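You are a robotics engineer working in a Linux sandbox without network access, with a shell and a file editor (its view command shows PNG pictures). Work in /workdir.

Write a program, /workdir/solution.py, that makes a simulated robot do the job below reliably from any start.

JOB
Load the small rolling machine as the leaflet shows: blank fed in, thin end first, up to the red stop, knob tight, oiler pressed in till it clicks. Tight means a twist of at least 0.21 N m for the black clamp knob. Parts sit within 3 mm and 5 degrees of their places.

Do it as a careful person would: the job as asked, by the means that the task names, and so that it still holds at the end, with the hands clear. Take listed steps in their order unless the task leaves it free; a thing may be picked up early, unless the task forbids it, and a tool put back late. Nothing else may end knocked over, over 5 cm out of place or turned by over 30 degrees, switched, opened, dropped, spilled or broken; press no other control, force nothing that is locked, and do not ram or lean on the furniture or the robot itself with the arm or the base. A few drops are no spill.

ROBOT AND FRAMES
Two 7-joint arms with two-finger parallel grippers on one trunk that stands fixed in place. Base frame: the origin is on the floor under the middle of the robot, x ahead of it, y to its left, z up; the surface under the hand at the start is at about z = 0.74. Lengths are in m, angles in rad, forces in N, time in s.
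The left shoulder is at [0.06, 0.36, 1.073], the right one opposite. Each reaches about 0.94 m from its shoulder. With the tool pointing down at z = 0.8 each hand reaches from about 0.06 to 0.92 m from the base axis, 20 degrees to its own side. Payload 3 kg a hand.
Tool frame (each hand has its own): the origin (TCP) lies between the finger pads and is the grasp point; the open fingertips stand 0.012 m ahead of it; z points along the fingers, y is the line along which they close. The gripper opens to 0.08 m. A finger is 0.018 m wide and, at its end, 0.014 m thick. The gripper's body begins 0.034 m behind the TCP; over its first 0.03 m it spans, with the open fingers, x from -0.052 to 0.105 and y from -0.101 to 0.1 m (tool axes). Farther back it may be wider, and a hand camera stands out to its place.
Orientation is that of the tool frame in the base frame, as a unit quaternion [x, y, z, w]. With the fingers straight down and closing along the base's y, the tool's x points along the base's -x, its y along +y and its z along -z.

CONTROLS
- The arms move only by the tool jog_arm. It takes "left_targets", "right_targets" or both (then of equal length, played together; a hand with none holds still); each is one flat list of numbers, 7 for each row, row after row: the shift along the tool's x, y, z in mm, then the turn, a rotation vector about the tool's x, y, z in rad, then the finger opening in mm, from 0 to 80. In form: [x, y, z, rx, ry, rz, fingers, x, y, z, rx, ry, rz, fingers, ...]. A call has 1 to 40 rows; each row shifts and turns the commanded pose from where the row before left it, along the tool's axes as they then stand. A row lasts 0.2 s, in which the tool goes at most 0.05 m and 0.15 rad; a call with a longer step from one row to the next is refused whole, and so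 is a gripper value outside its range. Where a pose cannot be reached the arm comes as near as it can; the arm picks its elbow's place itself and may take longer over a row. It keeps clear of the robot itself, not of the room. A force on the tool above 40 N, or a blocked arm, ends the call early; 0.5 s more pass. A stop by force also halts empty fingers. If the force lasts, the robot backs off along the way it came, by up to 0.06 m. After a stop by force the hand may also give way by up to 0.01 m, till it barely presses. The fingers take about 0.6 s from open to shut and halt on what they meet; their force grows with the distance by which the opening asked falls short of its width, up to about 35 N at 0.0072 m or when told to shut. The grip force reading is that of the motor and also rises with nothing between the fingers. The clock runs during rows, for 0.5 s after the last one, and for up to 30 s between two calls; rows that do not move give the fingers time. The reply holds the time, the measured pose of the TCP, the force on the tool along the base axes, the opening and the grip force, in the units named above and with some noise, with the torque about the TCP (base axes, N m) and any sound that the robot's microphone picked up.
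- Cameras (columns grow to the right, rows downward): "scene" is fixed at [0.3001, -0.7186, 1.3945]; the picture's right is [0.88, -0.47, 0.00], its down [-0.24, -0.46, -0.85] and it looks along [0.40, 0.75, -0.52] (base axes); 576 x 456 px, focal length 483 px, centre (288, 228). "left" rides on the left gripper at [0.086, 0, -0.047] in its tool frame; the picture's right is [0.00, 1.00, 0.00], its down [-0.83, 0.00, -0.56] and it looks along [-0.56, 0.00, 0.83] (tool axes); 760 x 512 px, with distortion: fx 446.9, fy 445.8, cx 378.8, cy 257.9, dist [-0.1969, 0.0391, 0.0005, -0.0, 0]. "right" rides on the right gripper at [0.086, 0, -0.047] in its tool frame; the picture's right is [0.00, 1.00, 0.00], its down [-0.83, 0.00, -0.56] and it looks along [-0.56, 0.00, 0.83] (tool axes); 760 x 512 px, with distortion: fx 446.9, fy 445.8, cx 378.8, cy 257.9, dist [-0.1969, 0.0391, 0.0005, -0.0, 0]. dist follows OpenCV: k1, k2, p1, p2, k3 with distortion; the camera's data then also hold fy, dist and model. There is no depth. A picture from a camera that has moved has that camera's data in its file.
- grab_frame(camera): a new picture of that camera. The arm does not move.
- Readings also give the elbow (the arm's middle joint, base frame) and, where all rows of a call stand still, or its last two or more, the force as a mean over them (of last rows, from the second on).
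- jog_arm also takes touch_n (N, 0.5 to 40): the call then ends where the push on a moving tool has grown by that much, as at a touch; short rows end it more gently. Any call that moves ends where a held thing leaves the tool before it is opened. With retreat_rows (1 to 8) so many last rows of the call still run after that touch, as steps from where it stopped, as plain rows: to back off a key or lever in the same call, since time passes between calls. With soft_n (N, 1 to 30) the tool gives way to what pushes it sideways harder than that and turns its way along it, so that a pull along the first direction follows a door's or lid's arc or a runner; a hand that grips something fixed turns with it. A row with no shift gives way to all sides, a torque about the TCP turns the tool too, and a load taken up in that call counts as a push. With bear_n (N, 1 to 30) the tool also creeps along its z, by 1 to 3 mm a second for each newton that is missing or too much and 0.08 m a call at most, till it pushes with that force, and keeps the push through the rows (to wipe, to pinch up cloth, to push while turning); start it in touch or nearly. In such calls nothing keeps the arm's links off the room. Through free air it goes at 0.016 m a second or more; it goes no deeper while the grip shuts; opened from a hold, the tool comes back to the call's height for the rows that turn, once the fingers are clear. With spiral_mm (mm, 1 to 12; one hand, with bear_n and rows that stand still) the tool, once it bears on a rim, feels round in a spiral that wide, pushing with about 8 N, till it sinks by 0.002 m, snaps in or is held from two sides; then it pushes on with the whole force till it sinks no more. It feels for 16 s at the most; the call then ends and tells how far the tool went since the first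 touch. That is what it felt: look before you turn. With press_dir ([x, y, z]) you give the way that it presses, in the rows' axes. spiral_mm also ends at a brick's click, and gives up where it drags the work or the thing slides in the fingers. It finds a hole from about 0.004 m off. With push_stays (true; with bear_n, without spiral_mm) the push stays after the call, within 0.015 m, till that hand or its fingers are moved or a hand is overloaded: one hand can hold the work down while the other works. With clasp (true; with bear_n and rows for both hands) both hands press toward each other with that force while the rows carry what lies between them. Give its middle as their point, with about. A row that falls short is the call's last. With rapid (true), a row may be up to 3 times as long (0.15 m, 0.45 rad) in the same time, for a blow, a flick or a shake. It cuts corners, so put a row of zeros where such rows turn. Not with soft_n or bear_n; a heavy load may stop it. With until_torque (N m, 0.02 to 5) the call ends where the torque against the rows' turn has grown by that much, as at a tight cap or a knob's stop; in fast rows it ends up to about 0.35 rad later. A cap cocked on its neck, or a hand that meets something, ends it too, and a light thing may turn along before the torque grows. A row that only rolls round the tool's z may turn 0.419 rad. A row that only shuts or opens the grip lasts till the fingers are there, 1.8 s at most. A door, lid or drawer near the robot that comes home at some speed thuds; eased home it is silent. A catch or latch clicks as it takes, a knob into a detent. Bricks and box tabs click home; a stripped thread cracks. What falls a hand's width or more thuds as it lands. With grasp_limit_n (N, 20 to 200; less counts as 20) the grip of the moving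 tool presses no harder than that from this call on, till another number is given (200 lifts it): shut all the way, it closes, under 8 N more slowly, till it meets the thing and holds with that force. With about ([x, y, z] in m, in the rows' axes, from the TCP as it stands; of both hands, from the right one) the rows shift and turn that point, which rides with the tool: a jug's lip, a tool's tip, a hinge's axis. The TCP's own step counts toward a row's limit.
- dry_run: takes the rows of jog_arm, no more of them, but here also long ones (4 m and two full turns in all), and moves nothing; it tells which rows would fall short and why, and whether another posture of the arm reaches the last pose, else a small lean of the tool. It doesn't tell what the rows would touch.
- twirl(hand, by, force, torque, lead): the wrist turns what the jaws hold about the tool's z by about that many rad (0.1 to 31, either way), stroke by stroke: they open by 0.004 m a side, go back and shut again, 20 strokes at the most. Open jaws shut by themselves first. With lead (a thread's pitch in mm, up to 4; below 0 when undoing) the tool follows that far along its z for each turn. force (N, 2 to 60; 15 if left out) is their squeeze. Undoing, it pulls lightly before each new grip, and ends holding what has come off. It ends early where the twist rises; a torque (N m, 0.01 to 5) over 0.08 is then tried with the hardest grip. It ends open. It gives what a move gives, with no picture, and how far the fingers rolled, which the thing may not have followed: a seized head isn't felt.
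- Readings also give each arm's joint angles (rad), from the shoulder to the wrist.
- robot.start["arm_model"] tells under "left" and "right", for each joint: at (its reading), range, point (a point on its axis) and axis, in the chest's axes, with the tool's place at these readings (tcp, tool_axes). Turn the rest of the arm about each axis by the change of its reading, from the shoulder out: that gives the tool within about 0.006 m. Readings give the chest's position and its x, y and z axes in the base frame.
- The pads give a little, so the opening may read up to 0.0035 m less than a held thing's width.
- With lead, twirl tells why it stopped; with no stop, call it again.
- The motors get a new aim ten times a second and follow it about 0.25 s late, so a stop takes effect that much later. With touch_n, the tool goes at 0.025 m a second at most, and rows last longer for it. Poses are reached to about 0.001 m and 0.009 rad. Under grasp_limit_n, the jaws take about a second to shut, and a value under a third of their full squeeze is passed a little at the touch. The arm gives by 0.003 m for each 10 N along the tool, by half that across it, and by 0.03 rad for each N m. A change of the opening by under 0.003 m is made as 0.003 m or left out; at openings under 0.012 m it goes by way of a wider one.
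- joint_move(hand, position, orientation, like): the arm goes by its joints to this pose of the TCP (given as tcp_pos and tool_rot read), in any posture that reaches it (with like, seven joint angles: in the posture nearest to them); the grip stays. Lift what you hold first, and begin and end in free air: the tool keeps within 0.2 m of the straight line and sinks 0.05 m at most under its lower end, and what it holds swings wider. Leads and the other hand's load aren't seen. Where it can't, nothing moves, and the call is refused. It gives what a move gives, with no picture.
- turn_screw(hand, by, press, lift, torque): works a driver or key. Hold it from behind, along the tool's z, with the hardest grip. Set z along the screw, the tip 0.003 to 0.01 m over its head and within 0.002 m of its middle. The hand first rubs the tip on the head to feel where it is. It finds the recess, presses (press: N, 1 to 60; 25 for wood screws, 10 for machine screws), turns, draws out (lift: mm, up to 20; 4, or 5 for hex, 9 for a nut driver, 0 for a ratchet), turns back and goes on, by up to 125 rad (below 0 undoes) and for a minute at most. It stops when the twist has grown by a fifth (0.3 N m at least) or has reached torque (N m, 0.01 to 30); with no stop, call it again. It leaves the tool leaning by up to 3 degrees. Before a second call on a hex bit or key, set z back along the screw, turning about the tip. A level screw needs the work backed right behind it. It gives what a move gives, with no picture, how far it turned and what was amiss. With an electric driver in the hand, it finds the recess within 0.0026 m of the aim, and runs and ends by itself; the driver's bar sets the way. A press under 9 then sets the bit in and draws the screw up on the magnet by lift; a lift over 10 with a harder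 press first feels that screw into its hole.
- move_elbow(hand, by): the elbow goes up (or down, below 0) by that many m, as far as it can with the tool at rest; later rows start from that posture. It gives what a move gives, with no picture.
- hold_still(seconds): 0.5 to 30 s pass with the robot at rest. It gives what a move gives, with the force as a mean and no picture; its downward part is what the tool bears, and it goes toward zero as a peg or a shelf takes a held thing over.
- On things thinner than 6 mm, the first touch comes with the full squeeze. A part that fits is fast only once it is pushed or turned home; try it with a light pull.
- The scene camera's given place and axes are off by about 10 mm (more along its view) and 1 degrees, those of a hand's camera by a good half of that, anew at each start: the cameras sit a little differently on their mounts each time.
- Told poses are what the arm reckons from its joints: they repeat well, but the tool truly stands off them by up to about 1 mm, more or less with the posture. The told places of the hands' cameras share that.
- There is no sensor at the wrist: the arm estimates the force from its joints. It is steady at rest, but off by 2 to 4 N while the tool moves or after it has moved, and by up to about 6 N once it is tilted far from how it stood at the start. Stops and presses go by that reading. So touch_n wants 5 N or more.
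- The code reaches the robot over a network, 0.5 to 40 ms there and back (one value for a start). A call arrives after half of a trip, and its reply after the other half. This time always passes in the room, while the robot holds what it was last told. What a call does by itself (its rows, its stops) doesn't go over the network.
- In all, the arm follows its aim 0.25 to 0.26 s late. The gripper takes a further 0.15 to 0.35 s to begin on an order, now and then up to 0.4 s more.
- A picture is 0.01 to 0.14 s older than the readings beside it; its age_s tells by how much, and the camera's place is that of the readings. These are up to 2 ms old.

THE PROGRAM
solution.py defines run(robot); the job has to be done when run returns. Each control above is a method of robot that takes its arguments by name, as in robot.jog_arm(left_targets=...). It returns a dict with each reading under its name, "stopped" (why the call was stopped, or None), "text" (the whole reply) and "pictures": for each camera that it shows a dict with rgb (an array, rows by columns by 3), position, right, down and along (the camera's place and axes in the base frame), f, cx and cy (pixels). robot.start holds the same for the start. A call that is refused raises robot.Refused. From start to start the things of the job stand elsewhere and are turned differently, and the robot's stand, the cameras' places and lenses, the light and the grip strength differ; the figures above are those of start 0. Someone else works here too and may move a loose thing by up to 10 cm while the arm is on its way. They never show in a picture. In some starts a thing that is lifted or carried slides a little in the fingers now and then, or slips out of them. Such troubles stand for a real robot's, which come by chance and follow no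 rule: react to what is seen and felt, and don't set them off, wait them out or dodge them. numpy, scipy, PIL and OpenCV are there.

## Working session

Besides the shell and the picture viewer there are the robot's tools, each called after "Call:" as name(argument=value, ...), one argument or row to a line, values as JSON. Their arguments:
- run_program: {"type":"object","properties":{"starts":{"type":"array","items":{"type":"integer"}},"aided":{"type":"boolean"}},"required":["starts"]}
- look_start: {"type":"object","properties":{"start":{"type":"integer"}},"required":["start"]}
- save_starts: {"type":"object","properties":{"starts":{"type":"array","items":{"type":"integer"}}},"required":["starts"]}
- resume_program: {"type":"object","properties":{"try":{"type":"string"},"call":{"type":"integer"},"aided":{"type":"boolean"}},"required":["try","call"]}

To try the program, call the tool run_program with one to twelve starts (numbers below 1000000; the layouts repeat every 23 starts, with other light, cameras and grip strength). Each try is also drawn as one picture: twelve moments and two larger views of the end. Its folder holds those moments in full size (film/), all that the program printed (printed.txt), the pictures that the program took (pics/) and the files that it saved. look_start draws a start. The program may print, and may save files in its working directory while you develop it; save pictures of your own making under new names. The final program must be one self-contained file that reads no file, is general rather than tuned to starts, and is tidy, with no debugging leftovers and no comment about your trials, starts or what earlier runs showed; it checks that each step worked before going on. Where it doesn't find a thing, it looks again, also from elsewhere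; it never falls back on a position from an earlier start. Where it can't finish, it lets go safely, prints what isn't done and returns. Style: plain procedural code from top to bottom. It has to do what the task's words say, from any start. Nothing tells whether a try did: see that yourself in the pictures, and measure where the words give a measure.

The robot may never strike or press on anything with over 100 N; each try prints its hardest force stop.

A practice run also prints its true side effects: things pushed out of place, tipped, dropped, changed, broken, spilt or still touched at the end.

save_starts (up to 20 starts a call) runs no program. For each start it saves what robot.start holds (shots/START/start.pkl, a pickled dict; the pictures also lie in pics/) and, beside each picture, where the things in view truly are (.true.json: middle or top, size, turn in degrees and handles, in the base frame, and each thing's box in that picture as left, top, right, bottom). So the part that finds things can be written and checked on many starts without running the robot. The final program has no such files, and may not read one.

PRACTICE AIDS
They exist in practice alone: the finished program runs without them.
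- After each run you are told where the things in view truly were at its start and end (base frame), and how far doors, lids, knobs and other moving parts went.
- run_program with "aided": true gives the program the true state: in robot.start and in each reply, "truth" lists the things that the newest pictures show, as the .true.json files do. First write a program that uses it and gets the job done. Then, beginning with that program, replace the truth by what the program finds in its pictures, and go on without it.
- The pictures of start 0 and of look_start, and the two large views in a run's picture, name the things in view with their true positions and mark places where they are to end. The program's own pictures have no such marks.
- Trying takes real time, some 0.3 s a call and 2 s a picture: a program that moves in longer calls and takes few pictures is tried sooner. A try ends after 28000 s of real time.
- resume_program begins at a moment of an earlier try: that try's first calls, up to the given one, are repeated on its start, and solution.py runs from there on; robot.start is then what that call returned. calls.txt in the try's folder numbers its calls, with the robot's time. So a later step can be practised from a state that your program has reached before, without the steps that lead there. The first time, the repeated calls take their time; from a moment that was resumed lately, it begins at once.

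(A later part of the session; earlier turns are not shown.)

```bash
cd /workdir && wc -l src/*.py && cat tools/build.sh && cat dev/hook_log.py dev/hook_t.py dev/hook_r.py
```

```text
   204 src/10_geom.py
   124 src/20_models.py
   280 src/30_see.py
   150 src/40_room.py
   204 src/50_move.py
   255 src/60_find.py
   237 src/70_plan.py
   482 src/80_act.py
   260 src/85_steps.py
   201 src/90_job.py
  2397 total
#!/bin/bash
# usage: build.sh [dev hook files...]  -> solution.py
cd /workdir; cat src/*.py "$@" > solution.py; python -c "import ast;ast.parse(open('solution.py').read())" && wc -l solution.py


import pickle as _pk, time as _tm
np.set_printoptions(suppress=True, precision=2, linewidth=200)
_N = [0]
_make_view = make_view
def make_view(hand, picture, tool, opening):
    v = _make_view(hand, picture, tool, opening)
    v["n"] = _N[0]
    pic = dict(picture); pic["rgb"] = cv2.imencode(".png", np.asarray(picture["rgb"]))[1]
    _pk.dump(dict(hand=hand, picture=pic, tool=tool, opening=opening, TOLD=TOLD, MOUNT=MOUNT, SCENE={**SCENE, "ground": None}, PARTS=PARTS, HELD=HELD, BENCH_TINT=BENCH_TINT, JAWS=JAWS, SHOULDER=SHOULDER, LAST_SEEN=LAST_SEEN, AIM=AIM, DONE=DONE, t=LINK["reply"]["t"]), open("v%03d.pkl" % _N[0], "wb"))
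    log("   [view %d %s]" % (_N[0], hand))
    _N[0] += 1
    return v


def log(*a):
    with open("log.txt", "a") as f:
        print("%6.1f #%d" % (LINK["reply"]["t"], len(_N) - 1), *a, file=f)


def p6(P):
    return np.r_[P[:3, 3], np.degrees(rotvec(P))]


_order = order
def order(control, **k):
    r = _order(control, **k)
    _N.append(0)
    extra = [l for l in r["text"].split("\n") if not l.startswith(("t:", "left_", "right_", "chest", "left joints allow", "right joints allow", "stops so far"))]
    if extra: log("      ~", control, " | ".join(extra).replace("the force on the tool changed by as much as was asked; the commanded pose now lies on the row's line, as far along as the tool got", "TOUCH")[:400], [x for x in r if not x.startswith(("left_", "right_", "chest", "left joints", "right joints", "stopped in")) and x not in ("t", "text", "stopped", "pictures", "truth", "stops so far")])
    return r


_snap = snap
def snap(hand):
    r = LINK["robot"].grab_frame(camera=hand)
    _N.append(0)
    v = make_view(hand, r["pictures"][hand], tool_pose(hand), width(hand))
    if "truth" in r:
        T = r["truth"]
        _pk.dump(T, open("t%03d.pkl" % v["n"], "wb"))
    return v


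def mark_(what):
    _pk.dump(dict(TOLD=TOLD, MOUNT=MOUNT, SCENE={**SCENE, "ground": None}, PARTS=PARTS, HELD=HELD, BENCH_TINT=BENCH_TINT, JAWS=JAWS, SHOULDER=SHOULDER, LAST_SEEN=LAST_SEEN, AIM=AIM, DONE=DONE), open("s%03d.pkl" % (len(_N) - 1), "wb"))
    log("=====", what, "call", len(_N) - 1)


def restore(robot, f, call=0):
    d = _pk.load(open(f, "rb"))
    for k in ("TOLD", "MOUNT", "SCENE", "PARTS", "HELD", "BENCH_TINT", "JAWS", "SHOULDER", "AIM", "LAST_SEEN"):
        if k in d:
            globals()[k].clear(); globals()[k].update(d[k])
    DONE[:] = d.get("DONE", [])
    SCENE["ground"] = height_map(surroundings(*PARTS))
    LINK.update(robot=robot, reply=robot.start)
    if not AIM:
        AIM.update({h: tool_pose(h) for h in JAWS})
    if not SHOULDER:
        SHOULDER.update(left=np.array([60, 360, 1073.]), right=np.array([60, -360, 1073.]))
    for h in HELD: JAWS[h] = 0.0
    _N.extend([0] * call)


def glob_(run, f):
    import glob
    return glob.glob("/workdir/runs/%s*/%s" % (run, f))[0]


_order2 = order
_TOR = {"rng": None, "left": None, "name": None, "count": {}}
import os as _os
_P, _COUNT, _WHO = open("/workdir/dev/torture.txt").read().split(None, 2)
TRIES = 15 + int(_COUNT) * (int(_COUNT) > 2)
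def order(control, **k):
    if _TOR["rng"] is None:
        _TOR["rng"] = np.random.default_rng(int(_tm.time()))
    hands = [h for h in HELD if h + "_targets" in k]
    if not HELD:
        _TOR["name"] = None
    if not hands:
        return _order2(control, **k)
    h = hands[0]; name = HELD[h][0]; rng = _TOR["rng"]
    if _TOR["name"] != name:
        _TOR["name"] = name
        ok = rng.random() < float(_P) and _TOR["count"].get(name, 0) < int(_COUNT) and (kind(name) in _WHO or "all" in _WHO)
        _TOR["left"] = int(rng.integers(5, 26)) if ok else 10 ** 6
    rows = np.reshape(k[h + "_targets"], (-1, 7)).copy()
    if _TOR["left"] >= len(rows):
        _TOR["left"] -= len(rows)
        return _order2(control, **k)
    r0 = _TOR["left"]; _TOR["left"] = 10 ** 6
    _TOR["count"][name] = _TOR["count"].get(name, 0) + 1
    rows = np.vstack([rows[:r0 + 3], np.zeros((3, 7))])[:min(r0 + 3, 40)]
    rows[r0:, 6] = width(h) + 8
    k = dict(k); k[h + "_targets"] = rows.ravel().tolist()
    _order2(control, **k)
    r = dict(_order2("jog_arm", **{h + "_targets": [0.0] * 7}))
    r["stopped"] = "torture"; r["text"] = "left the tool"
    log("   TORTURE drop", name, p6(inv(SCENE["machine"]) @ held_pose(h))[:3])
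    LINK["reply"] = r
    return r


def run(robot):
    run_, call, *last = open("/workdir/dev/resume.txt").read().split(None, 2)
    restore(robot, glob_(run_, "s%03d.pkl" % int(call)), int(call))
    global mark_
    mark0 = mark_
    def mark_(what):
        mark0(what)
        if last and what == last[0].strip():
            raise KeyboardInterrupt
    try:
        load_machine()
    except KeyboardInterrupt:
        print("reached", last)
```

```bash
cd /workdir && cat src/10_geom.py src/20_models.py
```

```text
from itertools import product

import cv2
import numpy as np
from scipy import ndimage
from scipy.spatial import ConvexHull
from scipy.spatial.transform import Rotation

# ---------------------------------------------------------------- poses (4 x 4, lengths in mm)

EX, EY, EZ = np.eye(3)


def unit(v):
    return np.asarray(v, float) / np.linalg.norm(v)


def frame(place=(0, 0, 0), axes=np.eye(3)):
    pose = np.eye(4)
    pose[:3, :3], pose[:3, 3] = axes, place
    return pose


def shift(x, y, z):
    return frame((x, y, z))


def rot(vector):
    return cv2.Rodrigues(np.asarray(vector, float).copy())[0]


def rotvec(axes):
    return Rotation.from_matrix(axes[:3, :3]).as_rotvec()


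def turn(axis, degrees):
    return frame(axes=rot(unit(axis) * np.radians(degrees)))


def inv(pose):
    return frame(-pose[:3, :3].T @ pose[:3, 3], pose[:3, :3].T)


def carry(pose, points):
    return np.asarray(points, float) @ pose[:3, :3].T + pose[:3, 3]


def nudged(pose, step):
    """The pose after a shift and a turn (six numbers) in its own axes."""
    return pose @ frame(step[:3], rot(step[3:]))


def raised(pose, by):
    return shift(0, 0, by) @ pose


def spun(pose, centre, angles):
    """The pose turned by each of these angles about the vertical through the centre."""
    return np.array([frame(centre) @ turn(EZ, angle) @ frame(-centre) @ pose for angle in angles])


def angle_between(a, b):
    return np.degrees(np.arccos(np.clip(unit(a) @ unit(b), -1, 1)))


def upright(pose, own_axis, direction):
    """The pose turned about its origin, by the least angle, till its own axis has that direction."""
    now = pose[:3, :3] @ own_axis
    axis = np.cross(now, direction)
    if np.linalg.norm(axis) < 1e-9:
        return pose.copy()
    return frame(pose[:3, 3], turn(axis, angle_between(now, direction))[:3, :3] @ pose[:3, :3])


# ---------------------------------------------------------------- shapes made of convex solids

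def solid(corners, fitted=True):
    """A convex solid. The edges of a fitted one are looked for in the pictures."""
    corners = np.asarray(corners, float)
    hull = ConvexHull(corners)
    edges = []
    for i, triangle in enumerate(hull.simplices):
        for k, j in enumerate(hull.neighbors[i]):
            a, b = hull.equations[i, :3], hull.equations[j, :3]
            if fitted and j > i and a @ b < 0.99999:
                edges.append((*corners[np.delete(triangle, k)], a, b))
    first = np.unique(hull.equations.round(4) + 0.0, axis=0, return_index=True)[1]
    return {"corners": corners, "planes": hull.equations[first], "edges": edges,
            "triangles": corners[hull.simplices], "middle": corners.mean(0), "clear": False, "dull": False,
            "radius": np.linalg.norm(corners - corners.mean(0), axis=1).max() + 2}


def dull(part):
    """A solid whose faces look alike, so that only its outline shows."""
    return {**part, "dull": True}


def block(x0, x1, y0, y1, z0, z1, fitted=True):
    return solid([(x, y, z) for x in (x0, x1) for y in (y0, y1) for z in (z0, z1)], fitted)


def prism(outline, y0, y1, fitted=True):
    """An outline in x and z, drawn out along y."""
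    return solid([(x, y, z) for x, z in outline for y in (y0, y1)], fitted)


def ring(centre, axis, radius, count=24):
    u = unit(np.cross(axis, EX if abs(axis[0]) < 0.9 else EY))
    angles = np.arange(count) * 2 * np.pi / count
    return centre + radius * (np.outer(np.cos(angles), u) + np.outer(np.sin(angles), np.cross(axis, u)))


def lathe(origin, axis, profile, fitted=True, count=24):
    """A turned solid; the profile lists (distance along the axis, radius)."""
    return solid(np.vstack([ring(np.add(origin, axis * s), axis, r, count) for s, r in profile]), fitted)


def vee(x, half, notch, apex, y0, y1, z0, z1, fitted=True):
    """The two halves of a block with a V notch along y."""
    return [prism([(x, z0), (x + s * half, z0), (x + s * half, z1), (x + s * notch, z1), (x, apex)], y0, y1, fitted)
            for s in (-1, 1)]


def mark(points, normal):
    """A closed line on a face: the rim of a pocket, a hole or a screw head."""
    points = np.asarray(points, float)
    return [(a, b, normal, normal) for a, b in zip(points, np.roll(points, -1, 0))]


def pocket(x, y, z, dx, dy):
    return mark([(x + a * dx / 2, y + b * dy / 2, z) for a, b in ((-1, -1), (1, -1), (1, 1), (-1, 1))], EZ)


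def hole(centre, axis, radius):
    return mark(ring(np.array(centre, float), axis, radius, 16), axis)


def depth_in(model, points):
    """How deep each point lies in the model's solids; below 0 outside them."""
    over = points @ model["planes"][:, :3].T + model["planes"][:, 3]
    return -np.maximum.reduceat(over, model["firsts"], axis=1).min(1)


def make_model(solids, marks=(), spacing=2.0):
    """Gathers solids into one rigid thing, with points spread along its edges and over its faces."""
    model = {"solids": solids, "planes": np.vstack([s["planes"] for s in solids]),
             "firsts": np.cumsum([0] + [len(s["planes"]) for s in solids[:-1]]),
             "corners": np.vstack([s["corners"] for s in solids]), "slack": 0.4}
    low, high = model["corners"].min(0), model["corners"].max(0)
    model["middle"], model["radius"] = (low + high) / 2, np.linalg.norm(high - low) / 2
    rows = [np.zeros((0, 13))]
    for source, edges in enumerate([s["edges"] for s in solids] + list(marks)):
        for a, b, n1, n2 in edges:
            count = max(1, round(np.linalg.norm(b - a) / spacing))
            at = a + np.outer((np.arange(count) + 0.5) / count, b - a)
            rows.append(np.hstack([at, np.tile([*unit(b - a), *n1, *n2, source], (count, 1))]))
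    rows = np.vstack(rows)
    at, n1, n2 = rows[:, :3], rows[:, 6:9], rows[:, 9:12]
    cosine = (n1 * n2).sum(1, keepdims=True)
    bend = np.maximum(np.sqrt(np.maximum(1 - cosine ** 2, 0)), 1e-6)
    keep = depth_in(model, at) < 0.2
    for a, b in ((n1, n2), (n2, n1)):
        beyond = at + 0.4 * (b - a * cosine) / bend
        flush = (depth_in(model, beyond - 0.05 * a) > 0) & (depth_in(model, beyond + 0.05 * a) < 0)
        keep &= ~flush | (bend[:, 0] < 0.01)
    rows = rows[keep]
    outline_only = np.isin(rows[:, 12], [i for i, part in enumerate(solids) if part["dull"]])
    model.update(at=rows[:, :3], way=rows[:, 3:6], n1=rows[:, 6:9], n2=rows[:, 9:12], source=rows[:, 12],
                 sharp=((cosine[:, 0] < 0.85) | (bend[:, 0] < 0.01))[keep] & ~outline_only)
    return model


def skin(solids, spacing):
    """Points spread over the faces of some solids."""
    points = []
    for a, b, c in np.vstack([s["triangles"] for s in solids]):
        n = int(np.ceil(max(np.linalg.norm(b - a), np.linalg.norm(c - a), np.linalg.norm(c - b)) / spacing * 1.5))
        u, v = np.nonzero(np.add.outer(np.arange(n + 1), np.arange(n + 1)) <= n)
        points.append(a + np.outer(u / n, b - a) + np.outer(v / n, c - a))
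    points = np.vstack(points)
    return points[np.unique(np.round(points / spacing), axis=0, return_index=True)[1]]


def hidden_by(model, pose, points, eye):
    """Which points the model hides from the eye."""
    back = inv(pose)
    points, eye = carry(back, points), carry(back, eye)
    rays = points - eye
    length = np.linalg.norm(rays, axis=1)
    hidden = np.zeros(len(points), bool)
    for part in model["solids"]:
        to_middle = part["middle"] - eye
        along = rays @ to_middle / length
        near = np.nonzero((to_middle @ to_middle - along ** 2 < part["radius"] ** 2) & ~hidden
                          & (along - part["radius"] < length))[0]
        if len(near) and not part["clear"]:
            rate = rays[near] @ part["planes"][:, :3].T
            rate[np.abs(rate) < 1e-9] = 1e-9
            meet = -(part["planes"][:, :3] @ eye + part["planes"][:, 3] + model["slack"]) / rate
            enter = np.where(rate < 0, meet, 0).max(1)
            hidden[near] = np.maximum(enter, 0) < np.where(rate > 0, meet, 1).min(1).clip(max=1)
    return hidden


# ---------------------------------------------------------------- the things of the job
# The machine's frame lies on the bench top; its y is the way in which the blank is fed.

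AXIS_Z, FLOOR_Z = 70.0, 16.0          # heights of the feed axis and of all pockets' floors
RAIL_Z, PLATE_Z = 22.0, 28.0
REST_YS = (-102.0, -198.0)
STUD = np.array([23.0, -258.0, 92.0])
SOCKET = np.array([0.0, -7.0, 109.4])
STOP_Y, GUARD_Y, HOLDER_Y, PUSHER_X = 88.0, 44.0, -20.0, 11.0

MACHINE = make_model([
    block(-35, 48, -301, -22, 0, FLOOR_Z, False),
    block(-33.5, 47.1, -300.1, -23, FLOOR_Z, RAIL_Z, False),
    block(-98, 98, -22, 210, 0, FLOOR_Z, False),
    block(-96, 96, -23.8, 115.8, FLOOR_Z, PLATE_Z),
    block(-90, 90, 118, 208, FLOOR_Z, 118, False),
    dull(block(-93.7, 93.2, 115, 209.3, 117.6, 122.6)),
    block(-26, 26, HOLDER_Y, 6.1, PLATE_Z, 100.2),
    lathe(SOCKET, EZ, [(-9.2, 8), (0, 8)]),
    lathe(STUD, EZ, [(-76, 3.9), (0, 3.9)]),
    *[lathe((x, 0, AXIS_Z), EY, profile, False, 12) for x in (-42, 42)
      for profile in ([(25, 37), (65, 37)], [(65, 10), (110, 10)], [(109, 19), (118, 19)], [(17, 16), (25, 16)])],
    dull(block(-122, -78, -370.3, -70, 0.4, 4)),
    *vee(-100, 17, 13, 16, -143, -127, 4, 29, False), *vee(-100, 17, 13, 16, -313, -297, 4, 29, False),
    dull(block(-181.1, -128.9, 16.2, 128.1, 0.4, 4)),
    lathe((-155, 38, 0), EZ, [(4, 10.6), (15.5, 10.6)]),
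    *vee(-155, 22, 18, 8, 100, 123, 4, 26, False),
], [
    mark([(-33.5, -24, RAIL_Z), (-33.5, -300.1, RAIL_Z), (47.1, -300.1, RAIL_Z), (47.1, -24, RAIL_Z)], EZ)[:3],
    *[pocket(0, y, RAIL_Z, 40.8, 24.8) for y in REST_YS], pocket(PUSHER_X, STUD[1], RAIL_Z, 50.8, 36.8),
    pocket(0, STOP_Y, PLATE_Z, 20.8, 20.8), *[pocket(x, GUARD_Y, PLATE_Z, 5.9, 57.4) for x in (-86.5, 86.5)],
    hole(SOCKET, EZ, 4.4), hole((0, HOLDER_Y, AXIS_Z), -EY, 14.5),
    *[hole((x, y, PLATE_Z + 0.3), EZ, 4.5) for x in (-84, 84) for y in (-10, 102)],
], 3.0)


# Each part's z is its axis or its upright; standing parts have their origin under the foot.
def turned(*profiles):
    return [lathe((0, 0, 0), EZ, profile) for profile in profiles]


def footed(outline, half, chamfer):
    """A prism along y whose foot is chamfered; the outline lists (x, z), and x = 0 is a cut through the part."""
    foot = [(x - np.sign(x) * chamfer, side * (half - chamfer), 0) for x, z in outline if z == 0 for side in (-1, 1)]
    return solid(foot + [(x, side * half, max(z, chamfer)) for x, z in outline for side in (-1, 1)])


def lobes(profile):
    """A grip with six lobes, as three pairs; the profile lists (height, mean radius)."""
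    angles = np.array([-38, -30, -15, -7.5, 0, 7.5, 15, 30, 38])
    bulge = np.where(np.abs(angles) > 30, 0.85, 1 + 0.077 * np.cos(np.radians(6 * angles)))
    return [solid([turn(EZ, a + pair + side)[:3, 0] * radius * b + EZ * z
                   for z, radius in profile for a, b in zip(angles, bulge) for side in (0, 180)]) for pair in (0, 60, 120)]


MODELS = {
    "rest": make_model([footed([(0, 0), (s * 20, 0), (s * 20, 57), (s * 13.3, 57), (0, 43.9)], 11.95, 1.3) for s in (-1, 1)]),
    "stop": make_model([footed([(-9.8, 0), (9.8, 0), (9.8, 88), (-9.8, 88)], 9.8, 2)]
                       + turned([(88, 9), (92, 13), (109.9, 13), (112, 11.1)])),
    "bush": make_model(turned([(-12, 16.9), (0, 16.9)], [(0, 13), (24.7, 13), (26.2, 11.5)]), [hole((0, 0, -12), -EZ, 11.5)]),
    "blank": make_model(turned([(-150, 6), (-149, 7.05), (-100, 7.05)], *[[(z, 7.05), (z + 45, 7.05)] for z in range(-100, 80, 45)],
                               [(80, 7.05), (126.1, 7.05), (130, 4.4)], [(130, 4.4), (149.1, 4.4), (150, 3.5)])),
    "pusher": make_model([footed([(-25.1, 0), (25.1, 0), (25.1, 68), (-25.1, 68)], 18.05, 1.3),
                          lathe((-11, 0, 54), EY, [(18, 7), (31.1, 7), (34.8, 5.1)])], [hole((12, 0, 68), EZ, 4.8)]),
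    "knob": make_model(turned([(0, 8.9), (10, 8.9)]) + lobes([(10, 15.85), (20.8, 15.85), (24, 13.1)])),
    "oiler": make_model(turned([(0, 2.9), (0.8, 3.7), (9.1, 3.7)], [(9.1, 8), (14.2, 8)], [(14.2, 8), (17.1, 12), (20.2, 12)],
                               [(20.2, 11.85), (40.3, 11.85)], [(40.3, 12), (43.4, 12), (46, 4)])),
    "guard": make_model([dull(block(-89.4, 89.4, s * 24.2, s * 27.9, 102, 103.75)) for s in (-1, 1)]
                        + turned([(102, 6.9), (109, 6.9)], [(109, 6.9), (111.8, 11.9), (123.9, 11.9), (126, 10.1)])
                        + [{**dull(pane), "clear": True} for pane in (block(-89.2, -84.25, -27.45, 27.45, 0, 101.7),
                                                                      block(84.25, 89.2, -27.45, 27.45, 0, 101.7),
                                                                      block(-89, 89, -27.4, 27.4, 97.5, 101.7, False))]),
}

# On the bench the blank's flanks mirror the wood, and only this core stands out, by its tint.
BLANK_CORE = make_model(turned([(-150, 6.2), (127, 6.2), (130, 3.9)], [(130, 3.9), (150, 3.9)]))

# Each part's colour, with the solids that have it, and into how many like sectors it falls about its z.
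PAINT = {"rest": ("green", [0, 1]), "stop": ("red", [0, 1]), "bush": ("gold", [0, 1]), "blank": ("grey", range(7)),
         "pusher": ("blue", [0]), "knob": ("black", [1, 2, 3]), "oiler": ("gold", [0, 1, 2, 3, 4]), "guard": ("gold", [0, 1, 3])}
SECTORS = {"rest": 2, "stop": 4, "bush": 36, "blank": 36, "pusher": 1, "knob": 6, "oiler": 36, "guard": 2}

# The ways in which each part can lie, as turns from its upright; the first is how it is laid out.
STANCES = {"rest": [(EX, 0), (EX, 90), (EY, 90), (EX, 180)], "stop": [(EX, 0), (EX, 88), (EX, 180)],
           "bush": [(EX, 99), (EX, 0), (EX, 180)], "blank": [(EX, 90)],
           "pusher": [(EX, 0), (EX, 90), (EY, 90), (EY, -90), (EX, 180), (EX, -65)],
           "knob": [(EX, 0), (EX, 180), (EX, 52), (EX, 90)], "oiler": [(EX, 90), (EX, 180)], "guard": [(EX, 0), (EX, 90)]}

# The ways in which it may be put down: those that are steady, and some from which it tips into a steady one.
PUT_DOWN = {**STANCES, "pusher": STANCES["pusher"][:5], "oiler": STANCES["oiler"][:1],
            "bush": STANCES["bush"] + [(EX, 82)], "knob": STANCES["knob"] + [(EX, 102)]}

# Where each part belongs, in the machine's frame and in the leaflet's order.
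PLACES = {"front rest": shift(0, REST_YS[0], FLOOR_Z), "rear rest": shift(0, REST_YS[1], FLOOR_Z),
          "stop": shift(0, STOP_Y, FLOOR_Z), "bush": shift(0, HOLDER_Y, AXIS_Z) @ turn(EX, -90),
          "blank": shift(0, STOP_Y - 160, AXIS_Z) @ turn(EX, -90), "pusher": shift(PUSHER_X, STUD[1], FLOOR_Z),
          "knob": shift(*STUD[:2], FLOOR_Z + 68), "oiler": shift(*(SOCKET - 9 * EZ)), "guard": shift(0, GUARD_Y, FLOOR_Z)}

LEAFLET = make_model([prism([(0, 0), (0, 3), (189, 265), (193, 265), (193, 0)], -210, 210)], spacing=5.0)

# The hand in the tool's frame, and one finger with its pad on the plane y = 0.
HAND = make_model([
    solid([(x * a, y * b, z) for a in (-1, 1) for b in (-1, 1)
           for x, y, z in ((17, 95, -34), (20, 101, -42), (21, 102, -100), (32, 32, -98), (16, 100, -126))], False),
    block(-52, -20, -17, 17, -83, -45, False),
    prism([(74, -56), (94, -44), (107, -66), (88, -80)], -14, 14, False),
    prism([(86, -58), (90, -70), (28, -100), (24, -88)], -6, 6, False),
    lathe((0, 0, 0), EZ, [(-150, 48), (-106, 48)], False, 12),
    block(-30, 30, -90, 90, -152, -106, False),
])
FINGER = make_model([
    block(-9, 9, 0, 14, -6, 12, False),
    solid([(x * a, y, z) for a in (-1, 1)
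           for x, y, z in ((9, 0, -6), (9, 14, 0), (10.5, 8, -22), (10.5, 26, -20), (10.5, 8, -34), (10.5, 26.5, -34))], False),
])
FINGER["slack"] = -1.5


# The sharp edges of each finger's black pad, on the side that the camera sees.
PAD_EDGES = [((8.65, 9.5, -4), (8.65, 9.5, 7)), ((-6, 7.8, -6.35), (6, 7.8, -6.35)),
             ((8.55, 3, 9.8), (8.55, 7, 9.8)), ((-8.8, 3, -5.6), (-8.8, 7, -5.6))]
PADS = [make_model([block(-1, 1, 4, 5, 0, 1, False)],
                   [[(*np.multiply(edge, (side, 1, 1)), *[unit((side, 0, -1))] * 2) for edge in PAD_EDGES]], 1.0)
        for side in (1, -1)]
```

```bash
cd /workdir && cat src/30_see.py src/40_room.py
```

```text
# ---------------------------------------------------------------- pictures

TOLD = {}                             # each camera's pose in its tool's frame, as it is told
MOUNT = {"left": np.eye(4), "right": np.eye(4)}       # how each camera truly sits, against how it is told


def make_view(hand, picture, tool, opening):
    """A hand camera's picture with its place, the fingers that hide a part of it, and its colour slopes."""
    if hand not in TOLD:
        u, _, vt = np.linalg.svd(np.array([picture["right"], picture["down"], picture["along"]], float).T)
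        TOLD[hand] = inv(tool) @ frame(np.array(picture["position"]) * 1000, u @ vt)
    rgb = cv2.GaussianBlur(picture["rgb"].astype(np.float32), (0, 0), 0.7)
    level = cv2.blur(cv2.dilate(rgb, np.ones((9, 9))) + cv2.erode(rgb, np.ones((9, 9))), (3, 3)) / 2 + 25
    gx, gy = (cv2.Sobel(rgb, cv2.CV_32F, *d, scale=1 / 8) / level for d in ((1, 0), (0, 1)))
    slopes = np.dstack([(a * b).mean(2) for a, b in ((gx, gx), (gx, gy), (gy, gy))])
    tx, ty = (cv2.GaussianBlur(g[..., 0] - g[..., 2], (0, 0), 0.8) for g in (gx, gy))
    return {"hand": hand, "told": tool @ TOLD[hand], "off": np.eye(4),
            "focal": np.array([picture["f"], picture.get("fy", picture["f"])]),
            "centre": np.array([picture["cx"], picture["cy"]]), "dist": np.array(picture["dist"], float),
            "tool": tool, "fingers": [(FINGER, tool @ turn(EZ, a) @ shift(0, opening / 2, 0)) for a in (0, 180)],
            "rgb": rgb, "slopes": slopes, "tint slopes": 0.04 * slopes + 5 * np.dstack([tx * tx, tx * ty, ty * ty])}


def camera(view):
    return view["told"] @ MOUNT[view["hand"]] @ view["off"]


def project(view, points):
    """The pixels of these points, and which of them lie in the picture."""
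    local = carry(inv(camera(view)), points)
    depth = np.maximum(local[..., 2], 1.0)
    x, y = (local[..., 0] / depth).clip(-1.5, 1.5), (local[..., 1] / depth).clip(-1.5, 1.5)
    k1, k2, p1, p2, k3 = view["dist"]
    r2 = x * x + y * y
    bulge = 1 + r2 * (k1 + r2 * (k2 + r2 * k3))
    pixels = np.stack([x * bulge + 2 * p1 * x * y + p2 * (r2 + 2 * x * x),
                       y * bulge + 2 * p2 * x * y + p1 * (r2 + 2 * y * y)], -1) * view["focal"] + view["centre"]
    inside = (local[..., 2] > 20) & (pixels > 4).all(-1) & (pixels < np.array(view["rgb"].shape[1::-1]) - 5).all(-1)
    return pixels, inside


def sample(image, pixels):
    flat = pixels.reshape(-1, 2).astype(np.float32)
    padded = np.resize(flat, (len(flat) // 1024 + 1, 1024, 2)) if len(flat) else np.zeros((1, 1, 2), np.float32)
    values = cv2.remap(image, padded, None, cv2.INTER_LINEAR, borderMode=cv2.BORDER_REPLICATE)
    return values.reshape(-1, *image.shape[2:])[:len(flat)].reshape(pixels.shape[:-1] + image.shape[2:])


def seen_edges(model, pose, view, others):
    """The model's edge points that this view shows: their numbers, places, pixels and normals in the picture."""
    eye = camera(view)[:3, 3]
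    to_eye = carry(inv(pose), eye) - model["at"]
    front1, front2 = (to_eye * model["n1"]).sum(1) > 0, (to_eye * model["n2"]).sum(1) > 0
    index = np.nonzero((front1 != front2) | (model["sharp"] & front1))[0]
    points = carry(pose, model["at"][index])
    pixels, keep = project(view, points)
    for other, other_pose in [(model, pose)] + view["fingers"] + others:
        keep[keep] = ~hidden_by(other, other_pose, points[keep], eye)
    index, points, pixels = index[keep], points[keep], pixels[keep]
    way = project(view, points + model["way"][index] @ pose[:3, :3].T)[0] - pixels
    normals = way[:, ::-1] * (1, -1) / (np.linalg.norm(way, axis=1, keepdims=True) + 1e-9)
    return index, points, pixels, normals


def edge_strength(view, pixels, normals):
    xx, xy, yy = np.moveaxis(sample(view["slopes"], pixels), -1, 0)
    nx, ny = normals[..., 0], normals[..., 1]
    across = np.maximum(xx * nx * nx + 2 * xy * nx * ny + yy * ny * ny, 0)
    return np.sqrt(across) - np.sqrt(np.maximum(xx + yy - across, 0))


def best_slide(view, pixels, normals, slide):
    """The shift of a whole outline, up to slide pixels, that lays most of it on edges."""
    pixels, normals = pixels[::len(pixels) // 400 + 1], normals[::len(pixels) // 400 + 1]
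    steps = np.arange(-slide, slide + 1.0)
    strength = edge_strength(view, pixels[:, None] + steps[:, None] * normals[:, None], normals[:, None])
    strength = ndimage.gaussian_filter1d(strength.clip(0, 0.08), 1.0, axis=1)
    shifts = np.stack(np.meshgrid(steps, steps), -1).reshape(-1, 2)
    shifts = shifts[np.linalg.norm(shifts, axis=1) <= slide]
    gain = strength[np.arange(len(pixels)), np.round(shifts @ normals.T).astype(int) + slide].sum(1)
    return shifts[(gain * (1 - 0.1 * np.linalg.norm(shifts, axis=1) / slide)).argmax()]


def match_edges(model, pose, view, others, reach, slide=0):
    """Looks across each edge point, up to reach pixels, for the edge in the picture.

    Gives the points, the pixels by which a shift of each would move it, its offset and a weight."""
    if model is MODELS["blank"] and pose[2, 3] < SCENE["bench"] + 16:
        model, view = BLANK_CORE, {**view, "slopes": view["tint slopes"]}
    index, points, pixels, normals = seen_edges(model, pose, view, others)
    slid = best_slide(view, pixels, normals, slide) if slide and len(index) else np.zeros(2)
    steps = np.arange(-reach - 1.0, reach + 2)
    strength = edge_strength(view, (pixels + slid)[:, None] + steps[:, None] * normals[:, None], normals[:, None])
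    before, here, after = strength[:, :-2], strength[:, 1:-1], strength[:, 2:]
    merit = np.where((here > before) & (here >= after), np.sqrt(here.clip(0, 0.15)), 0)
    best = (merit * np.exp(-(steps[1:-1] / reach) ** 2)).argmax(1)
    pick = np.arange(len(best)), best
    bend = np.minimum(before[pick] - 2 * here[pick] + after[pick], -1e-9)
    offset = normals @ slid + steps[1:-1][best] + (0.5 * (before[pick] - after[pick]) / bend).clip(-0.5, 0.5)
    weight = np.where(merit[pick] > 0, ((here[pick] - 0.008) / 0.03).clip(0, 1), 0)
    slope = np.stack([((project(view, points + e)[0] - pixels) * normals).sum(1) for e in np.eye(3)], 1)
    return {"index": index, "points": points, "slope": slope, "offset": offset, "weight": weight}


def twist_rows(found, pose):
    """How the offsets change as the points shift along and turn about the axes of that pose."""
    axes = pose[:3, :3]
    return np.hstack([found["slope"] @ axes, np.cross(found["points"] - pose[:3, 3], found["slope"]) @ axes])


def robust_step(rows, offset, weight, stiffness, drift, scale):
    """The step that removes the offsets, held back by a spring to where the fit began; strays count little."""
    step = np.zeros(rows.shape[1])
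    for ease in (8, 3, 1.5, 1, 1):
        w = weight / (1 + ((offset - rows @ step) / (scale * ease)) ** 2) ** 2
        step = np.linalg.solve((rows.T * w) @ rows + np.diag(stiffness), rows.T @ (w * offset) - stiffness * drift)
    return step


def find_mount(hand, views):
    """Sets a camera's mount roughly, by where its pictures show the pads of the open fingers."""
    views = [v for v in views if v["hand"] == hand]
    MOUNT[hand] = np.eye(4)
    steady = cv2.GaussianBlur(np.median([v["slopes"] for v in views], axis=0), (0, 0), 2.5)
    view = {**views[0], "fingers": [], "slopes": steady}
    fingers = [(pad, pose) for pad, (_, pose) in zip(PADS, views[0]["fingers"])]
    points = np.vstack([carry(pose, pad["at"][::2]) for pad, pose in fingers])
    ways = np.vstack([pad["way"][::2] @ pose[:3, :3].T for pad, pose in fingers])
    shifts = np.mgrid[-21:21.1:1.4, -21:21.1:1.4, -32:32.1:2].reshape(3, -1).T
    points = points - (shifts @ view["told"][:3, :3].T)[:, None]
    pixels, inside = project(view, points)
    along = project(view, points + ways)[0] - pixels
    normals = along[..., ::-1] * (1, -1) / np.linalg.norm(along, axis=-1, keepdims=True)
    gain = (edge_strength(view, pixels, normals).clip(0, 0.1) * inside).sum(1)
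    MOUNT[hand] = shift(*shifts[gain.argmax()])


def calibrate(machine, views, others):
    """Fits the machine's pose, both cameras' mounts and each view's small error of pose together."""
    hands = list(MOUNT)
    spread = np.r_[50, 50, 3, 1e-4, 1e-4, 0.1, np.tile([10, 10, 15, 0.012, 0.012, 0.012], 2),
                   np.tile([0.6, 0.6, 0.6, 8e-4, 8e-4, 8e-4], len(views))]
    for reach, slide in ((3, 20), (3, 12), (3, 6), (3, 3), (3, 0), (2, 0), (2, 0)):
        rows, offset, weight = [], [], []
        for i, view in enumerate(views):
            bare = {**view, "fingers": [], "off": np.eye(4)}
            found = [match_edges(MACHINE, machine, view, others, reach, slide)]
            found += [match_edges(pad, pose, bare, [], reach, slide // 3) for pad, (_, pose) in zip(PADS, view["fingers"])]
            for edges in found:
                row = np.zeros((len(edges["offset"]), len(spread)))
                mount = 6 + 6 * hands.index(view["hand"])
                row[:, mount:mount + 6] = -twist_rows(edges, camera(view))
                if edges is found[0]:
                    row[:, :6], row[:, 18 + 6 * i:24 + 6 * i] = twist_rows(edges, machine), row[:, mount:mount + 6]
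                rows.append(row), offset.append(edges["offset"]), weight.append(edges["weight"])
        drift = np.concatenate([np.zeros(6)] + [np.r_[p[:3, 3], rotvec(p)]
                                                for p in [MOUNT[h] for h in hands] + [v["off"] for v in views]])
        step = robust_step(np.vstack(rows), np.concatenate(offset), 0.2 * np.concatenate(weight),
                           spread ** -2.0, drift, 0.5 + max(reach, slide / 2) / 3).reshape(-1, 6)
        machine = nudged(machine, step[0])
        for hand, change in zip(hands, step[1:3]):
            MOUNT[hand] = nudged(MOUNT[hand], change)
        for view, change in zip(views, step[3:]):
            view["off"] = nudged(view["off"], change)
    return machine


def refine(model, pose, views, others, spread, passes, axes=np.eye(3), pivot=None):
    """Fits a thing's pose to the pictures; spread tells how far it may be off along and about these axes."""
    origin = frame(carry(pose, model["middle"]) if pivot is None else pivot, axes)
    drift = np.zeros(6)
    for reach, slide in passes:
        found = [match_edges(model, pose, v, others, reach, slide) for v in views]
        step = robust_step(np.vstack([twist_rows(f, origin) for f in found]),
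                           np.concatenate([f["offset"] for f in found]),
                           0.3 * np.concatenate([f["weight"] for f in found]),
                           np.asarray(spread, float) ** -2, drift, 0.5 + reach / 3)
        moved = nudged(origin, step)
        pose, origin, drift = moved @ inv(origin) @ pose, frame(moved[:3, 3], axes), drift + step
    return pose


def edge_support(model, pose, views, others):
    """The share of the model's visible edges that the pictures bear out, and how many points were in view."""
    found = [match_edges(model, pose, v, others, 2) for v in views]
    good = np.concatenate([f["weight"] * np.exp(-(f["offset"] / 1.2) ** 2) for f in found])
    return good.sum() / max(len(good), 1), len(good)


# ---------------------------------------------------------------- colours

BENCH_TINT = {}                       # the bench's colour in each camera, against which all others are judged
CELL = 4.0
PLAN_X, PLAN_Y = np.arange(440, 1090, CELL), np.arange(-780, 660, CELL)
PLAN = np.stack(np.meshgrid(PLAN_X, PLAN_Y, indexing="ij"), -1)


def outline_mask(view, things, grow):
    """The pixels that these things cover."""
    mask = np.zeros(view["rgb"].shape[:2], np.uint8)
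    for model, pose in things:
        for part in model["solids"]:
            corners = carry(pose, part["corners"])
            if len(corners) <= 12:
                share = np.linspace(0, 1, 7)[:, None, None, None]
                corners = (corners * share + corners[:, None] * (1 - share)).reshape(-1, 3)
            corners = corners[carry(inv(camera(view)), corners)[:, 2] > 10]
            if len(corners) > 2:
                cv2.fillConvexPoly(mask, cv2.convexHull(project(view, corners)[0].round().astype(np.int32)), 1)
    return cv2.dilate(mask, np.ones((2 * grow + 1,) * 2, np.uint8)) > 0


def colours(view):
    """For each colour of the job, where the picture shows it."""
    if "colours" not in view:
        level = np.log(view["rgb"] + 6)
        tint = np.dstack([level[..., 0] - level[..., 1], level[..., 0] - level[..., 2]])
        free = ~outline_mask(view, view["fingers"], 12)
        if view["hand"] not in BENCH_TINT:
            lit = tint[free & (level[..., 1] > np.percentile(level[..., 1], 30)) & (tint[..., 0] > -0.1)]
            BENCH_TINT[view["hand"]] = np.median(lit[lit[:, 1] > np.percentile(lit[:, 1], 80)], axis=0)
        rg, rb = np.moveaxis(tint - BENCH_TINT[view["hand"]], -1, 0)
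        bench = (np.abs(rg) < 0.07) & (np.abs(rb) < 0.15)
        light = level[..., 1] - np.median(level[..., 1][bench] if bench.mean() > 0.02 else level[..., 1])
        red = rg > 0.62
        green = (rg < -0.35) & (rb - rg > -0.12)
        blue = (rb < -0.8) & (rb - rg < -0.33)
        plain = (rb < -0.17) & ~green & ~blue
        view["free"] = free
        view["colours"] = {"red": red, "green": green, "blue": blue, "bench": bench,
                           "gold": ((rb > 0.25) | (rg > 0.14)) & ~red,
                           "black": plain & (light < -0.55), "grey": plain & (light > -0.7)}
    return view["colours"]


def colour_votes(view, colour, points, blind=None):
    """For each point whether the picture shows that colour there, and whether it can tell."""
    shown = colours(view)[colour]
    pixels, counts = project(view, points)
    column, row = np.moveaxis(np.where(counts[..., None], pixels, 0).round().astype(int), -1, 0)
    counts &= view["free"][row, column] if blind is None else (view["free"] & ~blind)[row, column]
    return shown[row, column] & counts, counts


def plan_view(views, colour, heights, blinds=None):
    """Over the bench, the share of the pictures that show that colour at these heights."""
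    points = np.dstack([PLAN, np.broadcast_to(heights, PLAN.shape[:2])])
    votes = [colour_votes(v, colour, points, b) for v, b in zip(views, blinds or [None] * len(views))]
    return (np.sum([v[0] for v in votes], 0) / (np.sum([v[1] for v in votes], 0) + 0.3)).astype(np.float32)


def best_overlay(patches, yaws, z):
    """Where a pattern of rectangles, each on its plan view and with its weight, fits best: the score and the pose."""
    size = int(max(np.abs(box).max() for _, box, _ in patches) * 1.2 / CELL) + 2
    x, y = np.meshgrid(*[np.arange(-size, size + 1) * CELL] * 2, indexing="ij")
    best = -np.inf, None
    for yaw in yaws:
        c, s = np.cos(np.radians(yaw)), np.sin(np.radians(yaw))
        u, v = c * x + s * y, c * y - s * x
        score = 0
        for plan, (x0, x1, y0, y1), weight in patches:
            kernel = ((u >= x0) & (u <= x1) & (v >= y0) & (v <= y1)).astype(np.float32)
            score = score + cv2.filter2D(plan, -1, kernel * weight / kernel.sum(), borderType=cv2.BORDER_CONSTANT)
        if score.max() > best[0]:
            best = score.max(), shift(*PLAN[np.unravel_index(score.argmax(), score.shape)], z) @ turn(EZ, yaw)
    return best


def spot_machine(views, bench_z):
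    """The machine by its pattern: a bright rail with dark pockets, the dark lid and the black rack beside it."""
    grey, black = (plan_view(views, c, bench_z + RAIL_Z) for c in ("grey", "black"))
    low_bench, low_black = (plan_view(views, c, bench_z + 2) for c in ("bench", "black"))
    lid = plan_view(views, "black", bench_z + 123)
    return best_overlay([(grey, (-30, 44, -180, -120), 0.2), (grey, (-92, -60, -20, 10), 0.1),
                         *[(black, (-18, 18, y - 10, y + 10), 0.1) for y in (*REST_YS, STUD[1])],
                         (lid, (-88, 88, 120, 205), 0.15), (low_black, (-120, -80, -365, -75), 0.1),
                         (low_black, (-178, -132, 20, 125), 0.1), (low_bench, (-30, 44, -335, -315), 0.05)],
                        range(-12, 13, 3), bench_z)



# ---------------------------------------------------------------- what is known of the room

SCENE = {"bench": 740.0, "top": None, "machine": None, "leaflet": None, "ground": None}
PARTS = {}                            # the pose of each loose part, by its name
LAST_SEEN = {}                        # for a part that has gone missing, where it last was
DONE = []                             # the parts that are fitted
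HELD = {}                             # for a hand that holds a part: its name and its pose in the tool's frame
MAP_CORNER, MAP_SIZE = np.array([400.0, -800.0]), (800, 1500)
GAPS = np.array([1, 2, 3, 5, 8, 12, 20])
TRAVEL_Z = 140.0                      # an empty hand travels this high, above any loose part
CARRY_GAP = 20.0                      # a load goes only this far above what is under it, so that it cannot fall far


def kind(name):
    return name.split()[-1]


def model_of(name):
    return MODELS[kind(name)]


def loose_parts():
    return [name for name in PARTS if name not in DONE]


def surroundings(*left_out):
    """The things that may hide something or stand in the way, each as its model and its pose."""
    fixed = [(m, SCENE[key]) for m, key in ((MACHINE, "machine"), (LEAFLET, "leaflet")) if SCENE[key] is not None]
    return fixed + [(model_of(name), pose) for name, pose in PARTS.items() if name not in left_out]


def height_map(things):
    """For each mm of the bench, how high these things stand on it."""
    heights = np.zeros(MAP_SIZE, np.float32)
    for model, pose in things:
        for part in model["solids"]:
            corners = carry(pose, part["corners"]) - (*MAP_CORNER, SCENE["bench"])
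            low = np.floor(corners[:, :2].min(0)).astype(int).clip(0, MAP_SIZE)
            high = (np.ceil(corners[:, :2].max(0)).astype(int) + 1).clip(0, MAP_SIZE)
            x, y = np.ogrid[low[0]:high[0], low[1]:high[1]]
            top = np.full(high - low, np.inf)
            for a, b, c, d in ConvexHull(corners).equations:
                if c > 1e-3:
                    top = np.minimum(top, (0.3 * np.hypot(a, b) - d - a * x - b * y) / c)
            for a, b, d in ConvexHull(corners[:, :2]).equations:
                top[a * x + b * y + d > 0.3] = 0
            patch = heights[low[0]:high[0], low[1]:high[1]]
            patch[:] = np.maximum(patch, top)
    return heights


def widened(heights, gap):
    return cv2.dilate(heights, cv2.getStructuringElement(cv2.MORPH_ELLIPSE, (2 * gap + 1,) * 2))


def obstacle_map(things):
    """The height map, widened by each of the gaps."""
    layers = [height_map(things)]
    for step in np.diff(np.r_[0, GAPS]):
        layers.append(widened(layers[-1], int(step)))
    return np.array(layers[1:])


def height_at(heights, points):
    row, column = ((points[..., k] + (0.5 - MAP_CORNER[k])).astype(np.int32).clip(0, MAP_SIZE[k] - 1) for k in (0, 1))
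    return heights.reshape(*heights.shape[:-2], -1).take(row * MAP_SIZE[1] + column, -1) + np.float32(SCENE["bench"])


def carry_all(poses, points):
    return points @ poses[:, :3, :3].transpose(0, 2, 1) + poses[:, None, :3, 3]


def gap_of(obstacles, points, headroom):
    """For each set of points, the widest of the gaps that they keep; headroom is the share of it kept from above."""
    spare = (points[..., 2].astype(np.float32) - height_at(obstacles, points)).min(-1).T
    return np.where(spare >= np.maximum(GAPS * headroom, 0.8), GAPS, 0).max(-1)


# ---------------------------------------------------------------- what the arms can reach

SHOULDER = {}
ROLL_MIDDLE, ROLL_SWING = {"left": 45.0, "right": -45.0}, 164.0
UPPER_ARM, FOREARM, WRIST_OFFSET, WRIST_BACK = 326.6, 392.8, 88.0, 207.0
DOWN = np.diag([-1.0, 1.0, -1.0, 1.0])
HAND_SKIN, FINGER_SKIN = skin(HAND["solids"], 9.0), skin(FINGER["solids"], 4.0)
HAND_SKIN = HAND_SKIN[depth_in(HAND, HAND_SKIN) < 1]
WRIST_SKIN = np.vstack([ring(-EZ * 66 * np.cos(a), EZ, 66 * np.sin(a), n) for a, n in ((0, 1), (0.5, 8), (1, 14), (1.5, 18))])


def posture(hand, tools):
    """For each tool pose: the reach to spare, the wrist's roll and its bend to spare, and its two joints."""
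    z = tools[:, :3, 2]
    back = tools[:, :3, 3] - WRIST_BACK * z
    along = ((back - SHOULDER[hand]) * z).sum(1)
    across = back - SHOULDER[hand] - along[:, None] * z
    radius = np.linalg.norm(across, axis=1)
    out = across / radius[:, None]
    stretch = np.hypot(along, radius - WRIST_OFFSET)
    roll = np.degrees(np.arctan2((out * tools[:, :3, 1]).sum(1), -(out * tools[:, :3, 0]).sum(1)))
    corner = np.arccos(((FOREARM ** 2 + stretch ** 2 - UPPER_ARM ** 2) / (2 * FOREARM * stretch)).clip(-1, 1))
    return {"stretch": stretch, "reach": np.minimum(UPPER_ARM + FOREARM - stretch, stretch - 220),
            "roll": (roll - ROLL_MIDDLE[hand] + 180) % 360 - 180,
            "bend": np.degrees(np.arctan2(radius - WRIST_OFFSET, along) - corner) + 21,
            "joints": np.stack([back, back - WRIST_OFFSET * out], 1)}


def strain(hand, tools):
    """A cost for each tool pose that grows toward the arm's limits and is endless beyond them."""
    arm = posture(hand, tools)
    spare = np.array([arm["reach"] - 4, ROLL_SWING - 14 - np.abs(arm["roll"]), arm["bend"] - 4])
    cost = (3 * np.exp(-spare.clip(0) / np.array([[14], [14], [8]]))).sum(0)
    return np.where((spare > 0).all(0), cost, np.inf)


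def finger_points(opening):
    one = FINGER_SKIN + EY * opening / 2
    return np.vstack([one, one * (1, -1, 1)])


def body_points(hand, tools):
    wrist = posture(hand, tools)["joints"][:, :, None] + WRIST_SKIN
    return np.concatenate([carry_all(tools, HAND_SKIN), wrist.reshape(len(tools), 2 * len(WRIST_SKIN), 3)], 1)


def lean_and_yaw(tool):
    """A tool's turn, split into a turn about the vertical and then a lean."""
    level = upright(tool, EZ, -EZ)[:3, :3]
    return rotvec(tool[:3, :3] @ level.T), np.arctan2(-level[0, 1], level[1, 1])


def sweep(hand, start, end):
    """Poses, three to a row, along the straight way between two; the hand turns the way round that its wrist allows."""
    (lean0, yaw0), (lean1, yaw1) = lean_and_yaw(start), lean_and_yaw(end)
    ways = []
    for swing in (yaw1 - yaw0 + np.pi) % (2 * np.pi) - np.pi + np.array([0, -2 * np.pi, 2 * np.pi]):
        count = 3 * int(1 + max(np.linalg.norm(end[:3, 3] - start[:3, 3]) / 41, np.hypot(swing, np.linalg.norm(lean1 - lean0)) / 0.125))
        ways.append(np.array([frame(start[:3, 3] * (1 - s) + end[:3, 3] * s,
                                    rot(lean0 * (1 - s) + lean1 * s) @ rot(EZ * (yaw0 + swing * s)) @ DOWN[:3, :3])
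                              for s in np.linspace(0, 1, count + 1)]))
        if np.abs(np.diff(posture(hand, ways[-1])["roll"])).max() < 180:
            return ways[-1]
    return ways[0]


def line(start, end, stride=42.0, swing=0.13):
    """Poses in even steps from one pose to another, without the first."""
    way, spin = end[:3, 3] - start[:3, 3], rotvec(end[:3, :3] @ start[:3, :3].T)
    count = int(max(np.linalg.norm(way) / stride, np.linalg.norm(spin) / swing)) + 1
    return [frame(start[:3, 3] + way * s, rot(spin * s) @ start[:3, :3]) for s in np.arange(1, count + 1) / count]
```

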